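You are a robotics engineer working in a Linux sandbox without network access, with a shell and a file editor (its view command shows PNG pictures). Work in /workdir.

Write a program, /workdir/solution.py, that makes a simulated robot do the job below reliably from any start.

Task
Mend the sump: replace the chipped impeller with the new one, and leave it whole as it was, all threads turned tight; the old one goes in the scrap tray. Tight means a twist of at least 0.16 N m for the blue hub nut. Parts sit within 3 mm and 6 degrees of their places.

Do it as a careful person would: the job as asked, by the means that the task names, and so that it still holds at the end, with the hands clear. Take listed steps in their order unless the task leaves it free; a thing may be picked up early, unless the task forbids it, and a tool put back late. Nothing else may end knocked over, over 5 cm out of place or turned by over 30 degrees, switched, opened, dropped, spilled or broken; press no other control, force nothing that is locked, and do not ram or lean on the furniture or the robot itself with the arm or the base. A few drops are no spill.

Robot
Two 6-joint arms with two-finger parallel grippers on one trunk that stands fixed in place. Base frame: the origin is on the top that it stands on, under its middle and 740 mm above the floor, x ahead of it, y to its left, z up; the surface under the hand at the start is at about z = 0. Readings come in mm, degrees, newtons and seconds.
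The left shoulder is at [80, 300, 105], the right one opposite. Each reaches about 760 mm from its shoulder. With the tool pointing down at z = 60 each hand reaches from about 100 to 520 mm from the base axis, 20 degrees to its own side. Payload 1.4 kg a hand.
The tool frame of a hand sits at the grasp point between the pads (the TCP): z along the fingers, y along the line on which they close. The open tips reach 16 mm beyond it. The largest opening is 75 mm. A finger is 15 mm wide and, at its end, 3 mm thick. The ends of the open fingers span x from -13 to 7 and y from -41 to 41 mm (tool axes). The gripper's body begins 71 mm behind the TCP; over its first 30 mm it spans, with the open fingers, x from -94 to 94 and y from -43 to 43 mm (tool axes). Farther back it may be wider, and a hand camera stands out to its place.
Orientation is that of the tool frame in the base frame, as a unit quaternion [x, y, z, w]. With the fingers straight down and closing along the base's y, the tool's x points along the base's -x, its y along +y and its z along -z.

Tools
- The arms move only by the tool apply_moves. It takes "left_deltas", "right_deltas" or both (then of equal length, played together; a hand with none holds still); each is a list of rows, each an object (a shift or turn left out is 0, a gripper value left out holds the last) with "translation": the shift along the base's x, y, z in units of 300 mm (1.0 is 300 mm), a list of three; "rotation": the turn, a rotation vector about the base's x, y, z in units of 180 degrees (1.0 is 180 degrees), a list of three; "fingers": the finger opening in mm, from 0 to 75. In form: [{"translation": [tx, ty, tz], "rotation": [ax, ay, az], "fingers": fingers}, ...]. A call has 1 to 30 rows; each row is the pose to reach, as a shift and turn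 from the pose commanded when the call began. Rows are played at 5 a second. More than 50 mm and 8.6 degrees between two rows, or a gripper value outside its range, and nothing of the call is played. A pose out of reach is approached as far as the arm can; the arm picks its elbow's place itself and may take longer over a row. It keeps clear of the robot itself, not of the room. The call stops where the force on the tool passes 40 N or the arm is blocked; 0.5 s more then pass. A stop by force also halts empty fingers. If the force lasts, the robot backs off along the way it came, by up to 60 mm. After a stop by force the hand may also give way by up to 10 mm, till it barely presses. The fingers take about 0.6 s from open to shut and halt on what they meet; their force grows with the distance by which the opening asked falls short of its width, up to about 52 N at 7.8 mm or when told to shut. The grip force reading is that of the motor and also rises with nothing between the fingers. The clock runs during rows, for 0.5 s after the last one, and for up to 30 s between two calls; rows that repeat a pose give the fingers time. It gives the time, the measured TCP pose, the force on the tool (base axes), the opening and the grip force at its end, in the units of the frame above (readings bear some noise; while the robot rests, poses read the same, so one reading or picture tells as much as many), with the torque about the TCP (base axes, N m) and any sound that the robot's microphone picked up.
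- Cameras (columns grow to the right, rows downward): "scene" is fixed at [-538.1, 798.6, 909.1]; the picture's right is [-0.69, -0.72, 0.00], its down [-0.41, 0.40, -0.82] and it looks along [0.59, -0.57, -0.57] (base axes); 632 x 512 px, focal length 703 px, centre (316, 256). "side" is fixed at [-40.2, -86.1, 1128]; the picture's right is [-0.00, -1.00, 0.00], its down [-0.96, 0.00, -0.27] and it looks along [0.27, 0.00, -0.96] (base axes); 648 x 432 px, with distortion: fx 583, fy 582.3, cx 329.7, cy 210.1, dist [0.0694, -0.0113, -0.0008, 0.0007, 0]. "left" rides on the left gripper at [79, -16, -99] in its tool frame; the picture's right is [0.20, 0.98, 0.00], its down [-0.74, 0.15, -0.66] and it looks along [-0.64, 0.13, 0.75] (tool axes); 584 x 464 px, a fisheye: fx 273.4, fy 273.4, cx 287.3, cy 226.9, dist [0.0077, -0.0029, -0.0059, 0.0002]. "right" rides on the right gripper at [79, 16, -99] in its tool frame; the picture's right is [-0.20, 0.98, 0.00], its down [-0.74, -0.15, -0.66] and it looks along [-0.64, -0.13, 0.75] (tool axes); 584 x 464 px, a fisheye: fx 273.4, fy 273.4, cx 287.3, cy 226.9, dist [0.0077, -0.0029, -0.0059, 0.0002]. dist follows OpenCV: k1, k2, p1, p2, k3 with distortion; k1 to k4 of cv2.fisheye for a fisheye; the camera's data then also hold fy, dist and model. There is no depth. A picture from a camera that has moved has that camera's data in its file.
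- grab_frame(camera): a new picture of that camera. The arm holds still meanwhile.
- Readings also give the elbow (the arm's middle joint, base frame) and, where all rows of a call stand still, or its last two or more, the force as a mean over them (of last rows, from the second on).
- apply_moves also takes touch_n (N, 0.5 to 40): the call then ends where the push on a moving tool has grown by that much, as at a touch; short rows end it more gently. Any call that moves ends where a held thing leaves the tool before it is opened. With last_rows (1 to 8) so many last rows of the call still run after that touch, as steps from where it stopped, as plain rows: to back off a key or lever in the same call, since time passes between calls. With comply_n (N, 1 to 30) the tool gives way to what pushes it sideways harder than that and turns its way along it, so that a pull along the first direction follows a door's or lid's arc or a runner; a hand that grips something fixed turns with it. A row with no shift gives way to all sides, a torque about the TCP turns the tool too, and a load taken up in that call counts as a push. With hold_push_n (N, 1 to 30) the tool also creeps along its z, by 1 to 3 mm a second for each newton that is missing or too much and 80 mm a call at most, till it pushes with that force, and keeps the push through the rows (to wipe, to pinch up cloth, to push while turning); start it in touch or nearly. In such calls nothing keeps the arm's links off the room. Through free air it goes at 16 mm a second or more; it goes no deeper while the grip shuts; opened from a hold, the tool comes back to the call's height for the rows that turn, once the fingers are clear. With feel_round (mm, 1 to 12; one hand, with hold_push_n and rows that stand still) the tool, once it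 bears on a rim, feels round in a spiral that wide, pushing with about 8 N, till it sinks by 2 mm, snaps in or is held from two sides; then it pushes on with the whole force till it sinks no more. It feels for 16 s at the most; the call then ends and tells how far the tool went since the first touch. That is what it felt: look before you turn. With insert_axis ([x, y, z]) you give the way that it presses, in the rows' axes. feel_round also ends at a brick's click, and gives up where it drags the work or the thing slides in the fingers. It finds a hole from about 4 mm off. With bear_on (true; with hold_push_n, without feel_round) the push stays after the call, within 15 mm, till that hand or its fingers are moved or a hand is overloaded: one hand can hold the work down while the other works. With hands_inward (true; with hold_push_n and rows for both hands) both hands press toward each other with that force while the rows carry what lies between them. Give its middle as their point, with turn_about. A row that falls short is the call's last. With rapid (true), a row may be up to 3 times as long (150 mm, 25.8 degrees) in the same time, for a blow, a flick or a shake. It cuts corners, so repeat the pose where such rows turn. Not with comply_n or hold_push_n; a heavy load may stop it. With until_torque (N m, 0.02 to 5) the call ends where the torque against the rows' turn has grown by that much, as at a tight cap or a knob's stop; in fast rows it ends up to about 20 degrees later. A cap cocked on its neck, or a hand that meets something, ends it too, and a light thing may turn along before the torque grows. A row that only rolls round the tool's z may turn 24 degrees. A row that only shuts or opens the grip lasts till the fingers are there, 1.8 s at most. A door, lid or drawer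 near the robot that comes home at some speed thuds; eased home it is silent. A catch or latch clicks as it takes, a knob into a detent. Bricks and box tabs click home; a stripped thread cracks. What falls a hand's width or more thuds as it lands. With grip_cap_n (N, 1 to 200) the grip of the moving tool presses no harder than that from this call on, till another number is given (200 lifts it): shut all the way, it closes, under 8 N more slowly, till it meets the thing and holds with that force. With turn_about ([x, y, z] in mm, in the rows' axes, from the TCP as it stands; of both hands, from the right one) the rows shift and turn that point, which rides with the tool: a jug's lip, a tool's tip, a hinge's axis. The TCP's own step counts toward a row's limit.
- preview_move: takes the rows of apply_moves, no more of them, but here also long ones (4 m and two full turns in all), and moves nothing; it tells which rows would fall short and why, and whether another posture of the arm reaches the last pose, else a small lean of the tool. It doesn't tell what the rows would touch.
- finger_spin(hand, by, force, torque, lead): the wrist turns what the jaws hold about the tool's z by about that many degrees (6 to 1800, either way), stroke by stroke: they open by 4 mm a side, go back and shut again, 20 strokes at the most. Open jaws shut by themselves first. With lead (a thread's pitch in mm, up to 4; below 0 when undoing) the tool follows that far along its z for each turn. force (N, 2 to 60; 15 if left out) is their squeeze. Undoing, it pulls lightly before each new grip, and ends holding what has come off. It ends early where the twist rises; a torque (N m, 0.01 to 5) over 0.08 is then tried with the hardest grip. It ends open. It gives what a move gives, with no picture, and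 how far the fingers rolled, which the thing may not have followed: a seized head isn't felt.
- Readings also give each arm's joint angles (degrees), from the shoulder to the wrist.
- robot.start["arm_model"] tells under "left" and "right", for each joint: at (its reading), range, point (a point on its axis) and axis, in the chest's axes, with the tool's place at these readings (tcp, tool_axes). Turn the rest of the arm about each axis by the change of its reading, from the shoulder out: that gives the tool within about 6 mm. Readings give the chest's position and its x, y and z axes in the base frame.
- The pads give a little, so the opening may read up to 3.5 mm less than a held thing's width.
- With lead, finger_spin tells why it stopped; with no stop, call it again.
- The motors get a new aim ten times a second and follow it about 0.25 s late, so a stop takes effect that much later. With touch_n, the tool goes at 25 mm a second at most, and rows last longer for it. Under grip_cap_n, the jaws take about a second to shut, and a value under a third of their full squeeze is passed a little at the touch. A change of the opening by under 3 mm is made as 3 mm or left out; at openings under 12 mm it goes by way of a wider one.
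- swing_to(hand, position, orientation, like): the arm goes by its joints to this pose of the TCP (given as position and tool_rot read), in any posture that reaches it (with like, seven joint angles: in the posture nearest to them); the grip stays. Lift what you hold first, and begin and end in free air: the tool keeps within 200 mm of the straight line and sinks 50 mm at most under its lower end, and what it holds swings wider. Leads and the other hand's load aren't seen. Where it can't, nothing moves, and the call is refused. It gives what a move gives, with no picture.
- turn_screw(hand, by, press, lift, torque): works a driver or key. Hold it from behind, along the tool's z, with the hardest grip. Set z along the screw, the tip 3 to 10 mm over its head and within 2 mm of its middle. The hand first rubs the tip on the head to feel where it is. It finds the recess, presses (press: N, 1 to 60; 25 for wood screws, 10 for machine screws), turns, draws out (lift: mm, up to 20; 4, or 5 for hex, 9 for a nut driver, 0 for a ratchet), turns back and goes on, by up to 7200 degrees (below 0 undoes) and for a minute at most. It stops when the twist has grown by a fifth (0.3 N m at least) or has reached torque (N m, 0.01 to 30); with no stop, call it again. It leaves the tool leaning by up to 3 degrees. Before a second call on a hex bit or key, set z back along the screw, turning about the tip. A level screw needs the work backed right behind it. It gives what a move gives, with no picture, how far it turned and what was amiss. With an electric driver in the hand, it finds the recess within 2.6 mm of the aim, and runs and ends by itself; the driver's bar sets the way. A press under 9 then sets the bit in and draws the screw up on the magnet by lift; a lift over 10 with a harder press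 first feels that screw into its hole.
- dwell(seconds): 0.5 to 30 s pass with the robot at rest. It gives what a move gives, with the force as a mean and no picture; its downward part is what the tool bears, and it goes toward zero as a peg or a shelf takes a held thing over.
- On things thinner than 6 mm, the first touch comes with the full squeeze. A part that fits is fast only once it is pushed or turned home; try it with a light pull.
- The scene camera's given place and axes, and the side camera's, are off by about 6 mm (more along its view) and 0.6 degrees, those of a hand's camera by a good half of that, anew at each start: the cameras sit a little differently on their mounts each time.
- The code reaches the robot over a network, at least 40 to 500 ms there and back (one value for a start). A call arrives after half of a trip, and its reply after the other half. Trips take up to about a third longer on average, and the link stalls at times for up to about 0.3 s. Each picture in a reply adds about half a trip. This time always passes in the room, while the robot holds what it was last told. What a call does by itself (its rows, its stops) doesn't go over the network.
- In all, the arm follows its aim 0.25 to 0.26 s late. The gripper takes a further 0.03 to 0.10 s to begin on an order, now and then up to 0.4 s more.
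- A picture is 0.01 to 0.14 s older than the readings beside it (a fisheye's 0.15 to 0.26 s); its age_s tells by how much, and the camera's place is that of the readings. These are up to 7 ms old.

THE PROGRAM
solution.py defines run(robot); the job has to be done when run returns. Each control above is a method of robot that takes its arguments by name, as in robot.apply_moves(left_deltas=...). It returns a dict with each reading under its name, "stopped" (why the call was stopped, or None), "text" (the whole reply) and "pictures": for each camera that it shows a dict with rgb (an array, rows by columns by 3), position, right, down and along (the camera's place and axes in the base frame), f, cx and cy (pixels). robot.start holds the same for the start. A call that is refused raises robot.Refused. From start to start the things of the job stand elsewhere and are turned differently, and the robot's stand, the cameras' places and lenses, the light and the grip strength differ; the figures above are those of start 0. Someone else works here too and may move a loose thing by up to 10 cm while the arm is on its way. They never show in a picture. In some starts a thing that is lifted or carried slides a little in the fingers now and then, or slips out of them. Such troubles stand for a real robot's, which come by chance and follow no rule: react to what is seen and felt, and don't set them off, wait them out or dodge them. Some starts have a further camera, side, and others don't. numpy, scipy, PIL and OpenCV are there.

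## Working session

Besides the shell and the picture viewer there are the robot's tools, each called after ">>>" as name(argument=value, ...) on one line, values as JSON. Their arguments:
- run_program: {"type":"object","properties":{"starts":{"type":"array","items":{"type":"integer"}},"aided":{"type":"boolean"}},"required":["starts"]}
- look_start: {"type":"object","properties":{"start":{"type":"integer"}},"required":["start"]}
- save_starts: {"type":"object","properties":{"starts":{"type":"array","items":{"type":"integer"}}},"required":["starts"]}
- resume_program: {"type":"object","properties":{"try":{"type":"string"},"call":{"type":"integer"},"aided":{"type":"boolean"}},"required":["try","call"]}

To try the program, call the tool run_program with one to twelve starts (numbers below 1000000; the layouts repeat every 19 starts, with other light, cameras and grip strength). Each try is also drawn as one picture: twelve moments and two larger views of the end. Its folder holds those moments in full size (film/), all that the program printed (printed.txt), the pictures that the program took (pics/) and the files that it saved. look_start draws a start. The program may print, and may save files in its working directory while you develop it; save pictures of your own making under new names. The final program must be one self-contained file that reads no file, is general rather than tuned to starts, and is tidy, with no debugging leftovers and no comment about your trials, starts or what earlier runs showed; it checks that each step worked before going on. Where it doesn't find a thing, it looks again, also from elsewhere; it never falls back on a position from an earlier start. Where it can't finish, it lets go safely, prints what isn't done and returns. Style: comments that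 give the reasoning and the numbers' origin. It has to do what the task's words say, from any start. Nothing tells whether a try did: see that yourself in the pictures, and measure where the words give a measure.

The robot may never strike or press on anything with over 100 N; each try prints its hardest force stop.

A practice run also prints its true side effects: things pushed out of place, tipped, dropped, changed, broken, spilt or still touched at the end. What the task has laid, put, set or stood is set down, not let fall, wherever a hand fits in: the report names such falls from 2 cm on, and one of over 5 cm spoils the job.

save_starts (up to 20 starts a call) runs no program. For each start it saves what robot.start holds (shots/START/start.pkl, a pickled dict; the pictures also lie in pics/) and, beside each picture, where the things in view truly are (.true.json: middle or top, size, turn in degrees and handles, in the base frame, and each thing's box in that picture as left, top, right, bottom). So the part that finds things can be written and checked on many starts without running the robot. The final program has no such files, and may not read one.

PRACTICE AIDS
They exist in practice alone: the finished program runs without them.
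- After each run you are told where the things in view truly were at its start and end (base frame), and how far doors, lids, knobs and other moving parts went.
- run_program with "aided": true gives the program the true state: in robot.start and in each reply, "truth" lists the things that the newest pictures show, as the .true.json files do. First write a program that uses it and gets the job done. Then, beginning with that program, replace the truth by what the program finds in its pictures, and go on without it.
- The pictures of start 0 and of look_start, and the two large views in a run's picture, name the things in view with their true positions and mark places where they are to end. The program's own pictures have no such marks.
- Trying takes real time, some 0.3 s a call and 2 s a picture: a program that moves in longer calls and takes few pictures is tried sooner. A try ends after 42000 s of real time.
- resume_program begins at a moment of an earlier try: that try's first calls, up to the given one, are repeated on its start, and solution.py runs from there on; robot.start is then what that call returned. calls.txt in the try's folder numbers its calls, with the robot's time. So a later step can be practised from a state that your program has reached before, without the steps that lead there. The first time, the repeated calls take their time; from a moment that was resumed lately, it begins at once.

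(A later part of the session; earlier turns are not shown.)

>>> run_program(starts=[308,403,404,406,408,409,410,411,412,413,414,415])

```text
start 308: the program ran to its end; ended at 987 s after 610 calls; force stops 0; side effects: none; picture: runs/036_start308/film.png
truly, at the start (base frame, mm): new impeller middle [109.0, -22.0, 11.0], turned -22.0 degrees; filter screen middle [333.0, -90.0, 83.0], turned -90.0 degrees; spare spray arm middle [333.0, -90.0, 104.0], turned -90.0 degrees; blue hub nut middle [333.0, -90.0, 125.0], turned -90.0 degrees; scrap tray top [331.0, -361.0, 4.0], turned 59.0 degrees; white key cap middle [398.0, 300.0, 14.0], turned -95.0 degrees; purple key cap middle [398.0, 360.0, 14.0], turned -85.0 degrees; scrap tray middle [331.0, -361.0, 13.0], turned -121.0 degrees; panel fascia middle [283.0, 325.0, 21.0], turned -92.0 degrees; thumb nut middle [468.0, 390.0, 8.0], turned -90.0 degrees; red key cap middle [398.0, 420.0, 14.0], turned -100.0 degrees; sump leaflet middle [569.0, -304.0, 133.0], turned -83.0 degrees; thumb nut middle [468.0, 460.0, 8.0], turned -90.0 degrees; green key cap middle [398.0, 480.0, 14.0], turned -80.0 degrees; panel leaflet middle [622.0, 650.0, 133.0], turned -90.0 degrees
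truly, at the end (base frame, mm): new impeller middle [333.0, -136.0, 58.0], turned -83.0 degrees; filter screen middle [334.0, -90.0, 83.0], turned -90.0 degrees; spare spray arm middle [333.0, -90.0, 104.0], turned -90.0 degrees; blue hub nut middle [333.0, -90.0, 125.0], turned 15.0 degrees; chipped impeller middle [335.0, -365.0, 15.0], turned -121.0 degrees; scrap tray top [331.0, -361.0, 4.0], turned 59.0 degrees; panel fascia middle [283.0, 325.0, 21.0], turned -92.0 degrees; scrap tray middle [331.0, -361.0, 13.0], turned -121.0 degrees; purple key cap middle [398.0, 360.0, 14.0], turned -85.0 degrees; white key cap middle [398.0, 300.0, 14.0], turned -95.0 degrees; red key cap middle [398.0, 420.0, 14.0], turned -100.0 degrees; green key cap middle [398.0, 480.0, 14.0], turned -80.0 degrees; thumb nut middle [468.0, 390.0, 8.0], turned -90.0 degrees; thumb nut middle [468.0, 460.0, 8.0], turned -90.0 degrees; sump leaflet middle [569.0, -304.0, 133.0], turned -83.0 degrees; grey bonnet middle [223.0, -750.0, 30.0], turned -90.0 degrees
The sump is mended.

start 403: the program ran to its end; ended at 1184 s after 568 calls; force stops 0; side effects: none; picture: runs/036_start403/film.png
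truly, at the start (base frame, mm): new impeller middle [109.0, -22.0, 11.0], turned -22.0 degrees; filter screen middle [333.0, -90.0, 83.0], turned -90.0 degrees; spare spray arm middle [333.0, -90.0, 104.0], turned -90.0 degrees; blue hub nut middle [333.0, -90.0, 125.0], turned -90.0 degrees; scrap tray top [331.0, -361.0, 4.0], turned 59.0 degrees; white key cap middle [398.0, 300.0, 14.0], turned -95.0 degrees; purple key cap middle [398.0, 360.0, 14.0], turned -85.0 degrees; scrap tray middle [331.0, -361.0, 13.0], turned -121.0 degrees; panel fascia middle [283.0, 325.0, 21.0], turned -92.0 degrees; red key cap middle [398.0, 420.0, 14.0], turned -100.0 degrees; sump leaflet middle [569.0, -304.0, 133.0], turned -83.0 degrees; thumb nut middle [468.0, 460.0, 8.0], turned -90.0 degrees; green key cap middle [398.0, 480.0, 14.0], turned -80.0 degrees; panel leaflet middle [622.0, 650.0, 133.0], turned -90.0 degrees
truly, at the end (base frame, mm): new impeller middle [333.0, -136.0, 58.0], turned -83.0 degrees; filter screen middle [333.0, -90.0, 83.0], turned -90.0 degrees; spare spray arm middle [333.0, -90.0, 104.0], turned -90.0 degrees; blue hub nut middle [333.0, -90.0, 125.0], turned 13.0 degrees; chipped impeller middle [332.0, -364.0, 15.0], turned -123.0 degrees; scrap tray top [331.0, -361.0, 4.0], turned 59.0 degrees; panel fascia middle [283.0, 325.0, 21.0], turned -92.0 degrees; scrap tray middle [331.0, -361.0, 13.0], turned -121.0 degrees; purple key cap middle [398.0, 360.0, 14.0], turned -85.0 degrees; white key cap middle [398.0, 300.0, 14.0], turned -95.0 degrees; red key cap middle [398.0, 420.0, 14.0], turned -100.0 degrees; green key cap middle [398.0, 480.0, 14.0], turned -80.0 degrees; thumb nut middle [468.0, 390.0, 8.0], turned -90.0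 degrees; thumb nut middle [468.0, 460.0, 8.0], turned -90.0 degrees; sump leaflet middle [569.0, -304.0, 133.0], turned -83.0 degrees; grey bonnet middle [223.0, -750.0, 30.0], turned -90.0 degrees
The sump is mended.

start 404: the program ran to its end; ended at 1041 s after 641 calls; force stops 0; side effects: none; picture: runs/036_start404/film.png
truly, at the start (base frame, mm): new impeller middle [64.0, 130.0, 11.0], turned 98.0 degrees; filter screen middle [233.0, 10.0, 83.0], turned -90.0 degrees; spare spray arm middle [233.0, 10.0, 104.0], turned -90.0 degrees; blue hub nut middle [233.0, 10.0, 125.0], turned -90.0 degrees; scrap tray top [238.0, -254.0, 4.0], turned 110.0 degrees; scrap tray middle [238.0, -254.0, 13.0], turned -70.0 degrees; white key cap middle [298.0, 400.0, 14.0], turned -95.0 degrees; sump leaflet middle [471.0, -210.0, 133.0], turned -88.0 degrees; purple key cap middle [298.0, 460.0, 14.0], turned -85.0 degrees; thumb nut middle [368.0, 490.0, 8.0], turned -90.0 degrees; panel fascia middle [183.0, 425.0, 21.0], turned -92.0 degrees; red key cap middle [298.0, 520.0, 14.0], turned -100.0 degrees; thumb nut middle [368.0, 560.0, 8.0], turned -90.0 degrees; green key cap middle [298.0, 580.0, 14.0], turned -80.0 degrees; grey bonnet middle [123.0, -650.0, 30.0], turned -90.0 degrees
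truly, at the end (base frame, mm): new impeller middle [233.0, -36.0, 58.0], turned -52.0 degrees; filter screen middle [233.0, 11.0, 83.0], turned -89.0 degrees; spare spray arm middle [233.0, 9.0, 104.0], turned -90.0 degrees; blue hub nut middle [233.0, 10.0, 125.0], turned 14.0 degrees; chipped impeller middle [240.0, -256.0, 15.0], turned -84.0 degrees; scrap tray top [238.0, -254.0, 4.0], turned 110.0 degrees; panel fascia middle [183.0, 425.0, 21.0], turned -92.0 degrees; purple key cap middle [298.0, 460.0, 14.0], turned -85.0 degrees; scrap tray middle [238.0, -254.0, 13.0], turned -70.0 degrees; red key cap middle [298.0, 520.0, 14.0], turned -100.0 degrees; thumb nut middle [368.0, 490.0, 8.0], turned -90.0 degrees; sump leaflet middle [471.0, -210.0, 133.0], turned -88.0 degrees; green key cap middle [298.0, 580.0, 14.0], turned -80.0 degrees; thumb nut middle [368.0, 560.0, 8.0], turned -90.0 degrees; grey bonnet middle [123.0, -650.0, 30.0], turned -90.0 degrees; steel plunger middle [33.0, -668.0, 25.0], turned -90.0 degrees
The sump is mended.

start 406: the program ran to its end; ended at 1146 s after 587 calls; force stops 0; side effects: none; picture: runs/036_start406/film.png
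truly, at the start (base frame, mm): new impeller middle [224.0, 183.0, 11.0], turned -132.0 degrees; filter screen middle [233.0, 10.0, 83.0], turned -90.0 degrees; spare spray arm middle [233.0, 10.0, 104.0], turned -90.0 degrees; blue hub nut middle [233.0, 10.0, 125.0], turned -90.0 degrees; scrap tray top [234.0, -231.0, 4.0], turned 85.0 degrees; sump leaflet middle [478.0, -322.0, 133.0], turned -95.0 degrees; white key cap middle [298.0, 400.0, 14.0], turned -95.0 degrees; scrap tray middle [234.0, -231.0, 13.0], turned -95.0 degrees; purple key cap middle [298.0, 460.0, 14.0], turned -85.0 degrees; thumb nut middle [368.0, 490.0, 8.0], turned -90.0 degrees; panel fascia middle [183.0, 425.0, 21.0], turned -92.0 degrees; red key cap middle [298.0, 520.0, 14.0], turned -100.0 degrees; thumb nut middle [368.0, 560.0, 8.0], turned -90.0 degrees; green key cap middle [298.0, 580.0, 14.0], turned -80.0 degrees
truly, at the end (base frame, mm): new impeller middle [233.0, -36.0, 58.0], turned -87.0 degrees; filter screen middle [233.0, 10.0, 83.0], turned -90.0 degrees; spare spray arm middle [233.0, 11.0, 104.0], turned -90.0 degrees; blue hub nut middle [233.0, 10.0, 125.0], turned -2.0 degrees; chipped impeller middle [236.0, -232.0, 15.0], turned -79.0 degrees; scrap tray top [234.0, -231.0, 4.0], turned 85.0 degrees; white key cap middle [298.0, 400.0, 14.0], turned -95.0 degrees; panel fascia middle [183.0, 425.0, 21.0], turned -92.0 degrees; purple key cap middle [298.0, 460.0, 14.0], turned -85.0 degrees; scrap tray middle [234.0, -231.0, 13.0], turned -95.0 degrees; sump leaflet middle [478.0, -322.0, 133.0], turned -95.0 degrees; red key cap middle [298.0, 520.0, 14.0], turned -100.0 degrees; thumb nut middle [368.0, 490.0, 8.0], turned -90.0 degrees; green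 key cap middle [298.0, 580.0, 14.0], turned -80.0 degrees; thumb nut middle [368.0, 560.0, 8.0], turned -90.0 degrees; grey bonnet middle [123.0, -650.0, 30.0], turned -90.0 degrees
The sump is mended.

start 408: the program ran to its end; ended at 1094 s after 634 calls; force stops 0; side effects: none; picture: runs/036_start408/film.png
truly, at the start (base frame, mm): new impeller middle [143.0, 201.0, 11.0], turned 73.0 degrees; filter screen middle [333.0, 10.0, 83.0], turned -90.0 degrees; spare spray arm middle [333.0, 10.0, 104.0], turned -90.0 degrees; blue hub nut middle [333.0, 10.0, 125.0], turned -90.0 degrees; scrap tray top [387.0, -288.0, 4.0], turned 90.0 degrees; scrap tray middle [387.0, -288.0, 13.0], turned -90.0 degrees; white key cap middle [398.0, 400.0, 14.0], turned -95.0 degrees; sump leaflet middle [579.0, -276.0, 133.0], turned -93.0 degrees; purple key cap middle [398.0, 460.0, 14.0], turned -85.0 degrees; panel fascia middle [283.0, 425.0, 21.0], turned -92.0 degrees; thumb nut middle [468.0, 490.0, 8.0], turned -90.0 degrees; red key cap middle [398.0, 520.0, 14.0], turned -100.0 degrees; thumb nut middle [468.0, 560.0, 8.0], turned -90.0 degrees; green key cap middle [398.0, 580.0, 14.0], turned -80.0 degrees; grey bonnet middle [223.0, -650.0, 30.0], turned -90.0 degrees
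truly, at the end (base frame, mm): new impeller middle [333.0, -36.0, 58.0], turned 87.0 degrees; filter screen middle [333.0, 9.0, 83.0], turned -90.0 degrees; spare spray arm middle [333.0, 10.0, 104.0], turned -90.0 degrees; blue hub nut middle [333.0, 10.0, 125.0], turned 26.0 degrees; chipped impeller middle [389.0, -289.0, 15.0], turned -106.0 degrees; scrap tray top [387.0, -288.0, 4.0], turned 90.0 degrees; panel fascia middle [283.0, 425.0, 21.0], turned -92.0 degrees; scrap tray middle [387.0, -288.0, 13.0], turned -90.0 degrees; white key cap middle [398.0, 400.0, 14.0], turned -95.0 degrees; purple key cap middle [398.0, 460.0, 14.0], turned -85.0 degrees; red key cap middle [398.0, 520.0, 14.0], turned -100.0 degrees; thumb nut middle [468.0, 490.0, 8.0], turned -90.0 degrees; sump leaflet middle [579.0, -276.0, 133.0], turned -93.0 degrees; green key cap middle [398.0, 580.0, 14.0], turned -80.0 degrees; thumb nut middle [468.0, 560.0, 8.0], turned -90.0 degrees; grey bonnet middle [223.0, -650.0, 30.0], turned -90.0 degrees
The sump is mended.

start 409: the program ran to its end; ended at 1145 s after 582 calls; force stops 0; side effects: none; picture: runs/036_start409/film.png
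truly, at the start (base frame, mm): new impeller middle [159.0, 127.0, 11.0], turned 118.0 degrees; filter screen middle [233.0, -90.0, 83.0], turned -90.0 degrees; spare spray arm middle [233.0, -90.0, 104.0], turned -90.0 degrees; blue hub nut middle [233.0, -90.0, 125.0], turned -90.0 degrees; scrap tray top [238.0, -326.0, 4.0], turned 57.0 degrees; white key cap middle [298.0, 300.0, 14.0], turned -95.0 degrees; scrap tray middle [238.0, -326.0, 13.0], turned -123.0 degrees; thumb nut middle [368.0, 390.0, 8.0], turned -90.0 degrees; purple key cap middle [298.0, 360.0, 14.0], turned -85.0 degrees; sump leaflet middle [467.0, -324.0, 133.0], turned -85.0 degrees; red key cap middle [298.0, 420.0, 14.0], turned -100.0 degrees; thumb nut middle [368.0, 460.0, 8.0], turned -90.0 degrees; green key cap middle [298.0, 480.0, 14.0], turned -80.0 degrees; panel fascia middle [183.0, 325.0, 21.0], turned -92.0 degrees; panel leaflet middle [522.0, 650.0, 133.0], turned -90.0 degrees
truly, at the end (base frame, mm): new impeller middle [233.0, -136.0, 58.0], turned 27.0 degrees; filter screen middle [233.0, -89.0, 83.0], turned -90.0 degrees; spare spray arm middle [234.0, -90.0, 104.0], turned -90.0 degrees; blue hub nut middle [233.0, -90.0, 125.0], turned 22.0 degrees; chipped impeller middle [238.0, -328.0, 15.0], turned -109.0 degrees; scrap tray top [238.0, -326.0, 4.0], turned 57.0 degrees; purple key cap middle [298.0, 360.0, 14.0], turned -85.0 degrees; white key cap middle [298.0, 300.0, 14.0], turned -95.0 degrees; scrap tray middle [238.0, -326.0, 13.0], turned -123.0 degrees; red key cap middle [298.0, 420.0, 14.0], turned -100.0 degrees; thumb nut middle [368.0, 390.0, 8.0], turned -90.0 degrees; panel fascia middle [183.0, 325.0, 21.0], turned -92.0 degrees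; sump leaflet middle [467.0, -324.0, 133.0], turned -85.0 degrees; panel leaflet middle [522.0, 650.0, 133.0], turned -90.0 degrees; grey bonnet middle [123.0, -750.0, 30.0], turned -90.0 degrees
The sump is mended.

start 410: the program ran to its end; ended at 1086 s after 591 calls; force stops 0; side effects: none; picture: runs/036_start410/film.png
truly, at the start (base frame, mm): new impeller middle [273.0, 170.0, 11.0], turned 82.0 degrees; filter screen middle [233.0, 10.0, 83.0], turned -90.0 degrees; spare spray arm middle [233.0, 10.0, 104.0], turned -90.0 degrees; blue hub nut middle [233.0, 10.0, 125.0], turned -90.0 degrees; scrap tray top [281.0, -179.0, 4.0], turned 96.0 degrees; sump leaflet middle [512.0, -341.0, 133.0], turned -89.0 degrees; white key cap middle [298.0, 400.0, 14.0], turned -95.0 degrees; scrap tray middle [281.0, -179.0, 13.0], turned -84.0 degrees; purple key cap middle [298.0, 460.0, 14.0], turned -85.0 degrees; thumb nut middle [368.0, 490.0, 8.0], turned -90.0 degrees; panel fascia middle [183.0, 425.0, 21.0], turned -92.0 degrees; red key cap middle [298.0, 520.0, 14.0], turned -100.0 degrees; thumb nut middle [368.0, 560.0, 8.0], turned -90.0 degrees; green key cap middle [298.0, 580.0, 14.0], turned -80.0 degrees
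truly, at the end (base frame, mm): new impeller middle [233.0, -36.0, 58.0], turned 127.0 degrees; filter screen middle [233.0, 10.0, 83.0], turned -90.0 degrees; spare spray arm middle [233.0, 10.0, 104.0], turned -90.0 degrees; blue hub nut middle [233.0, 10.0, 125.0], turned 13.0 degrees; chipped impeller middle [284.0, -181.0, 15.0], turned -84.0 degrees; scrap tray top [281.0, -179.0, 4.0], turned 96.0 degrees; white key cap middle [298.0, 400.0, 14.0], turned -95.0 degrees; panel fascia middle [183.0, 425.0, 21.0], turned -92.0 degrees; purple key cap middle [298.0, 460.0, 14.0], turned -85.0 degrees; red key cap middle [298.0, 520.0, 14.0], turned -100.0 degrees; thumb nut middle [368.0, 490.0, 8.0], turned -90.0 degrees; scrap tray middle [281.0, -179.0, 13.0], turned -84.0 degrees; sump leaflet middle [512.0, -341.0, 133.0], turned -89.0 degrees; thumb nut middle [368.0, 560.0, 8.0], turned -90.0 degrees; grey bonnet middle [123.0, -650.0, 30.0], turned -90.0 degrees; steel plunger middle [33.0, -668.0, 25.0], turned -90.0 degrees
The sump is mended.

start 411: the program ran to its end; ended at 1211 s after 594 calls; force stops 0; side effects: none; picture: runs/036_start411/film.png
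truly, at the start (base frame, mm): new impeller middle [28.0, 124.0, 11.0], turned -43.0 degrees; filter screen middle [233.0, 60.0, 83.0], turned -90.0 degrees; spare spray arm middle [233.0, 60.0, 104.0], turned -90.0 degrees; blue hub nut middle [233.0, 60.0, 125.0], turned -90.0 degrees; scrap tray top [292.0, -211.0, 4.0], turned 71.0 degrees; sump leaflet middle [516.0, -243.0, 133.0], turned -90.0 degrees; scrap tray middle [292.0, -211.0, 13.0], turned -109.0 degrees; white key cap middle [298.0, 450.0, 14.0], turned -95.0 degrees; purple key cap middle [298.0, 510.0, 14.0], turned -85.0 degrees; thumb nut middle [368.0, 540.0, 8.0], turned -90.0 degrees; panel fascia middle [183.0, 475.0, 21.0], turned -92.0 degrees; red key cap middle [298.0, 570.0, 14.0], turned -100.0 degrees; thumb nut middle [368.0, 610.0, 8.0], turned -90.0 degrees; green key cap middle [298.0, 630.0, 14.0], turned -80.0 degrees; grey bonnet middle [123.0, -600.0, 30.0], turned -90.0 degrees
truly, at the end (base frame, mm): new impeller middle [233.0, 14.0, 58.0], turned -104.0 degrees; filter screen middle [233.0, 61.0, 83.0], turned -83.0 degrees; spare spray arm middle [233.0, 61.0, 104.0], turned -89.0 degrees; blue hub nut middle [233.0, 60.0, 125.0], turned 11.0 degrees; chipped impeller middle [293.0, -217.0, 15.0], turned -80.0 degrees; scrap tray top [292.0, -211.0, 4.0], turned 71.0 degrees; white key cap middle [298.0, 450.0, 14.0], turned -95.0 degrees; panel fascia middle [183.0, 475.0, 21.0], turned -92.0 degrees; scrap tray middle [292.0, -211.0, 13.0], turned -109.0 degrees; red key cap middle [298.0, 570.0, 14.0], turned -100.0 degrees; sump leaflet middle [516.0, -243.0, 133.0], turned -90.0 degrees; green key cap middle [298.0, 630.0, 14.0], turned -80.0 degrees; thumb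 nut middle [368.0, 610.0, 8.0], turned -90.0 degrees; grey bonnet middle [123.0, -600.0, 30.0], turned -90.0 degrees; steel plunger middle [33.0, -618.0, 25.0], turned -90.0 degrees; grey bonnet middle [123.0, -685.0, 30.0], turned -90.0 degrees
The sump is mended.

start 412: the program ran to its end; ended at 1135 s after 814 calls; force stops 0; side effects: none; picture: runs/036_start412/film.png
truly, at the start (base frame, mm): new impeller middle [21.0, 173.0, 11.0], turned 14.0 degrees; filter screen middle [333.0, 110.0, 83.0], turned -90.0 degrees; spare spray arm middle [333.0, 110.0, 104.0], turned -90.0 degrees; blue hub nut middle [333.0, 110.0, 125.0], turned -90.0 degrees; scrap tray top [360.0, -156.0, 4.0], turned 61.0 degrees; scrap tray middle [360.0, -156.0, 13.0], turned -119.0 degrees; sump leaflet middle [563.0, -146.0, 133.0], turned -94.0 degrees; white key cap middle [398.0, 500.0, 14.0], turned -95.0 degrees; panel fascia middle [283.0, 525.0, 21.0], turned -92.0 degrees; purple key cap middle [398.0, 560.0, 14.0], turned -85.0 degrees; thumb nut middle [468.0, 590.0, 8.0], turned -90.0 degrees; grey bonnet middle [223.0, -550.0, 30.0], turned -90.0 degrees; red key cap middle [398.0, 620.0, 14.0], turned -100.0 degrees; thumb nut middle [468.0, 660.0, 8.0], turned -90.0 degrees; steel plunger middle [133.0, -568.0, 25.0], turned -90.0 degrees; grey bonnet middle [223.0, -635.0, 30.0], turned -90.0 degrees
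truly, at the end (base frame, mm): new impeller middle [333.0, 64.0, 58.0], turned 24.0 degrees; filter screen middle [333.0, 109.0, 83.0], turned -89.0 degrees; spare spray arm middle [333.0, 110.0, 104.0], turned -84.0 degrees; blue hub nut middle [333.0, 110.0, 125.0], turned 8.0 degrees; chipped impeller middle [362.0, -161.0, 15.0], turned -75.0 degrees; scrap tray top [360.0, -156.0, 4.0], turned 61.0 degrees; panel fascia middle [283.0, 525.0, 21.0], turned -92.0 degrees; white key cap middle [398.0, 500.0, 14.0], turned -95.0 degrees; grey bonnet middle [223.0, -550.0, 30.0], turned -90.0 degrees; scrap tray middle [360.0, -156.0, 13.0], turned -119.0 degrees; purple key cap middle [398.0, 560.0, 14.0], turned -85.0 degrees; steel plunger middle [133.0, -568.0, 25.0], turned -90.0 degrees; plunger block middle [133.0, -590.0, 8.0], turned -90.0 degrees; grey bonnet middle [223.0, -635.0, 30.0], turned -90.0 degrees; steel plunger middle [133.0, -612.0, 25.0], turned -90.0 degrees; red key cap middle [398.0, 620.0, 14.0], turned -100.0 degrees
Trying again: the fingers missed the filter screen.
The sump is mended.

start 413: the program ran to its end; ended at 982 s after 622 calls; force stops 0; side effects: none; picture: runs/036_start413/film.png
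truly, at the start (base frame, mm): new impeller middle [170.0, 231.0, 11.0], turned -55.0 degrees; filter screen middle [283.0, 60.0, 83.0], turned -90.0 degrees; spare spray arm middle [283.0, 60.0, 104.0], turned -90.0 degrees; blue hub nut middle [283.0, 60.0, 125.0], turned -90.0 degrees; scrap tray top [243.0, -229.0, 4.0], turned 111.0 degrees; sump leaflet middle [526.0, -180.0, 133.0], turned -83.0 degrees; white key cap middle [348.0, 450.0, 14.0], turned -95.0 degrees; scrap tray middle [243.0, -229.0, 13.0], turned -69.0 degrees; purple key cap middle [348.0, 510.0, 14.0], turned -85.0 degrees; panel fascia middle [233.0, 475.0, 21.0], turned -92.0 degrees; thumb nut middle [418.0, 540.0, 8.0], turned -90.0 degrees; red key cap middle [348.0, 570.0, 14.0], turned -100.0 degrees; thumb nut middle [418.0, 610.0, 8.0], turned -90.0 degrees; green key cap middle [348.0, 630.0, 14.0], turned -80.0 degrees; grey bonnet middle [173.0, -600.0, 30.0], turned -90.0 degrees
truly, at the end (base frame, mm): new impeller middle [283.0, 14.0, 58.0], turned -24.0 degrees; filter screen middle [284.0, 60.0, 83.0], turned -90.0 degrees; spare spray arm middle [283.0, 59.0, 104.0], turned -90.0 degrees; blue hub nut middle [283.0, 60.0, 125.0], turned 24.0 degrees; chipped impeller middle [246.0, -228.0, 15.0], turned -85.0 degrees; scrap tray top [243.0, -229.0, 4.0], turned 111.0 degrees; white key cap middle [348.0, 450.0, 14.0], turned -95.0 degrees; panel fascia middle [233.0, 475.0, 21.0], turned -92.0 degrees; scrap tray middle [243.0, -229.0, 13.0], turned -69.0 degrees; purple key cap middle [348.0, 510.0, 14.0], turned -85.0 degrees; red key cap middle [348.0, 570.0, 14.0], turned -100.0 degrees; thumb nut middle [418.0, 540.0, 8.0], turned -90.0 degrees; grey bonnet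 middle [173.0, -600.0, 30.0], turned -90.0 degrees; sump leaflet middle [526.0, -180.0, 133.0], turned -83.0 degrees; green key cap middle [348.0, 630.0, 14.0], turned -80.0 degrees; thumb nut middle [418.0, 610.0, 8.0], turned -90.0 degrees
The sump is mended.

start 414: the program ran to its end; ended at 1043 s after 602 calls; force stops 0; side effects: none; picture: runs/036_start414/film.png
truly, at the start (base frame, mm): new impeller middle [219.0, 171.0, 11.0], turned 75.0 degrees; filter screen middle [283.0, 10.0, 83.0], turned -90.0 degrees; spare spray arm middle [283.0, 10.0, 104.0], turned -90.0 degrees; blue hub nut middle [283.0, 10.0, 125.0], turned -90.0 degrees; scrap tray top [258.0, -183.0, 4.0], turned 104.0 degrees; sump leaflet middle [541.0, -321.0, 133.0], turned -86.0 degrees; white key cap middle [348.0, 400.0, 14.0], turned -95.0 degrees; purple key cap middle [348.0, 460.0, 14.0], turned -85.0 degrees; scrap tray middle [258.0, -183.0, 13.0], turned -76.0 degrees; thumb nut middle [418.0, 490.0, 8.0], turned -90.0 degrees; panel fascia middle [233.0, 425.0, 21.0], turned -92.0 degrees; red key cap middle [348.0, 520.0, 14.0], turned -100.0 degrees; thumb nut middle [418.0, 560.0, 8.0], turned -90.0 degrees; green key cap middle [348.0, 580.0, 14.0], turned -80.0 degrees; grey bonnet middle [173.0, -650.0, 30.0], turned -90.0 degrees
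truly, at the end (base frame, mm): new impeller middle [283.0, -36.0, 58.0], turned 132.0 degrees; filter screen middle [283.0, 10.0, 83.0], turned -86.0 degrees; spare spray arm middle [283.0, 10.0, 104.0], turned -90.0 degrees; blue hub nut middle [283.0, 10.0, 125.0], turned 6.0 degrees; chipped impeller middle [262.0, -185.0, 15.0], turned -77.0 degrees; scrap tray top [258.0, -183.0, 4.0], turned 104.0 degrees; panel fascia middle [233.0, 425.0, 21.0], turned -92.0 degrees; white key cap middle [348.0, 400.0, 14.0], turned -95.0 degrees; scrap tray middle [258.0, -183.0, 13.0], turned -76.0 degrees; sump leaflet middle [541.0, -321.0, 133.0], turned -86.0 degrees; grey bonnet middle [173.0, -650.0, 30.0], turned -90.0 degrees; steel plunger middle [83.0, -668.0, 25.0], turned -90.0 degrees; plunger block middle [83.0, -690.0, 8.0], turned -90.0 degrees; grey bonnet middle [173.0, -735.0, 30.0], turned -90.0 degrees; steel plunger middle [83.0, -712.0, 25.0], turned -90.0 degrees; red diaphragm middle [3.0, -660.0, 8.0], turned -90.0 degrees
The sump is mended.

start 415: the program ran to its end; ended at 1005 s after 578 calls; force stops 0; side effects: none; picture: runs/036_start415/film.png
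truly, at the start (base frame, mm): new impeller middle [96.0, 71.0, 11.0], turned 0.0 degrees; filter screen middle [333.0, 110.0, 83.0], turned -90.0 degrees; spare spray arm middle [333.0, 110.0, 104.0], turned -90.0 degrees; blue hub nut middle [333.0, 110.0, 125.0], turned -90.0 degrees; scrap tray top [361.0, -158.0, 4.0], turned 118.0 degrees; scrap tray middle [361.0, -158.0, 13.0], turned -62.0 degrees; white key cap middle [398.0, 500.0, 14.0], turned -95.0 degrees; panel fascia middle [283.0, 525.0, 21.0], turned -92.0 degrees; purple key cap middle [398.0, 560.0, 14.0], turned -85.0 degrees; sump leaflet middle [609.0, -98.0, 133.0], turned -87.0 degrees; thumb nut middle [468.0, 590.0, 8.0], turned -90.0 degrees; grey bonnet middle [223.0, -550.0, 30.0], turned -90.0 degrees; red key cap middle [398.0, 620.0, 14.0], turned -100.0 degrees; thumb nut middle [468.0, 660.0, 8.0], turned -90.0 degrees; steel plunger middle [133.0, -568.0, 25.0], turned -90.0 degrees; grey bonnet middle [223.0, -635.0, 30.0], turned -90.0 degrees
truly, at the end (base frame, mm): new impeller middle [333.0, 64.0, 58.0], turned 107.0 degrees; filter screen middle [333.0, 109.0, 83.0], turned -90.0 degrees; spare spray arm middle [333.0, 109.0, 104.0], turned -90.0 degrees; blue hub nut middle [333.0, 110.0, 125.0], turned 15.0 degrees; chipped impeller middle [362.0, -159.0, 15.0], turned -77.0 degrees; scrap tray top [361.0, -158.0, 4.0], turned 118.0 degrees; panel fascia middle [283.0, 525.0, 21.0], turned -92.0 degrees; white key cap middle [398.0, 500.0, 14.0], turned -95.0 degrees; grey bonnet middle [223.0, -550.0, 30.0], turned -90.0 degrees; scrap tray middle [361.0, -158.0, 13.0], turned -62.0 degrees; purple key cap middle [398.0, 560.0, 14.0], turned -85.0 degrees;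 steel plunger middle [133.0, -568.0, 25.0], turned -90.0 degrees; plunger block middle [133.0, -590.0, 8.0], turned -90.0 degrees; grey bonnet middle [223.0, -635.0, 30.0], turned -90.0 degrees; steel plunger middle [133.0, -612.0, 25.0], turned -90.0 degrees; red key cap middle [398.0, 620.0, 14.0], turned -100.0 degrees
The sump is mended.
```

```bash
cd /workdir; md5sum solution.py; wc -l solution.py; ls runs | tail -20; ls runs/036_start412
```

```text
dfdeea395c78bb8dc040512c5df8bbcc  solution.py
1744 solution.py
034_start311
034_start312
035_start10
035_start12
035_start13
035_start16
035_start4
035_start5
036_start308
036_start403
036_start404
036_start406
036_start408
036_start409
036_start410
036_start411
036_start412
036_start413
036_start414
036_start415
calls.txt
film
film.png
pics
printed.txt
solution.py
```

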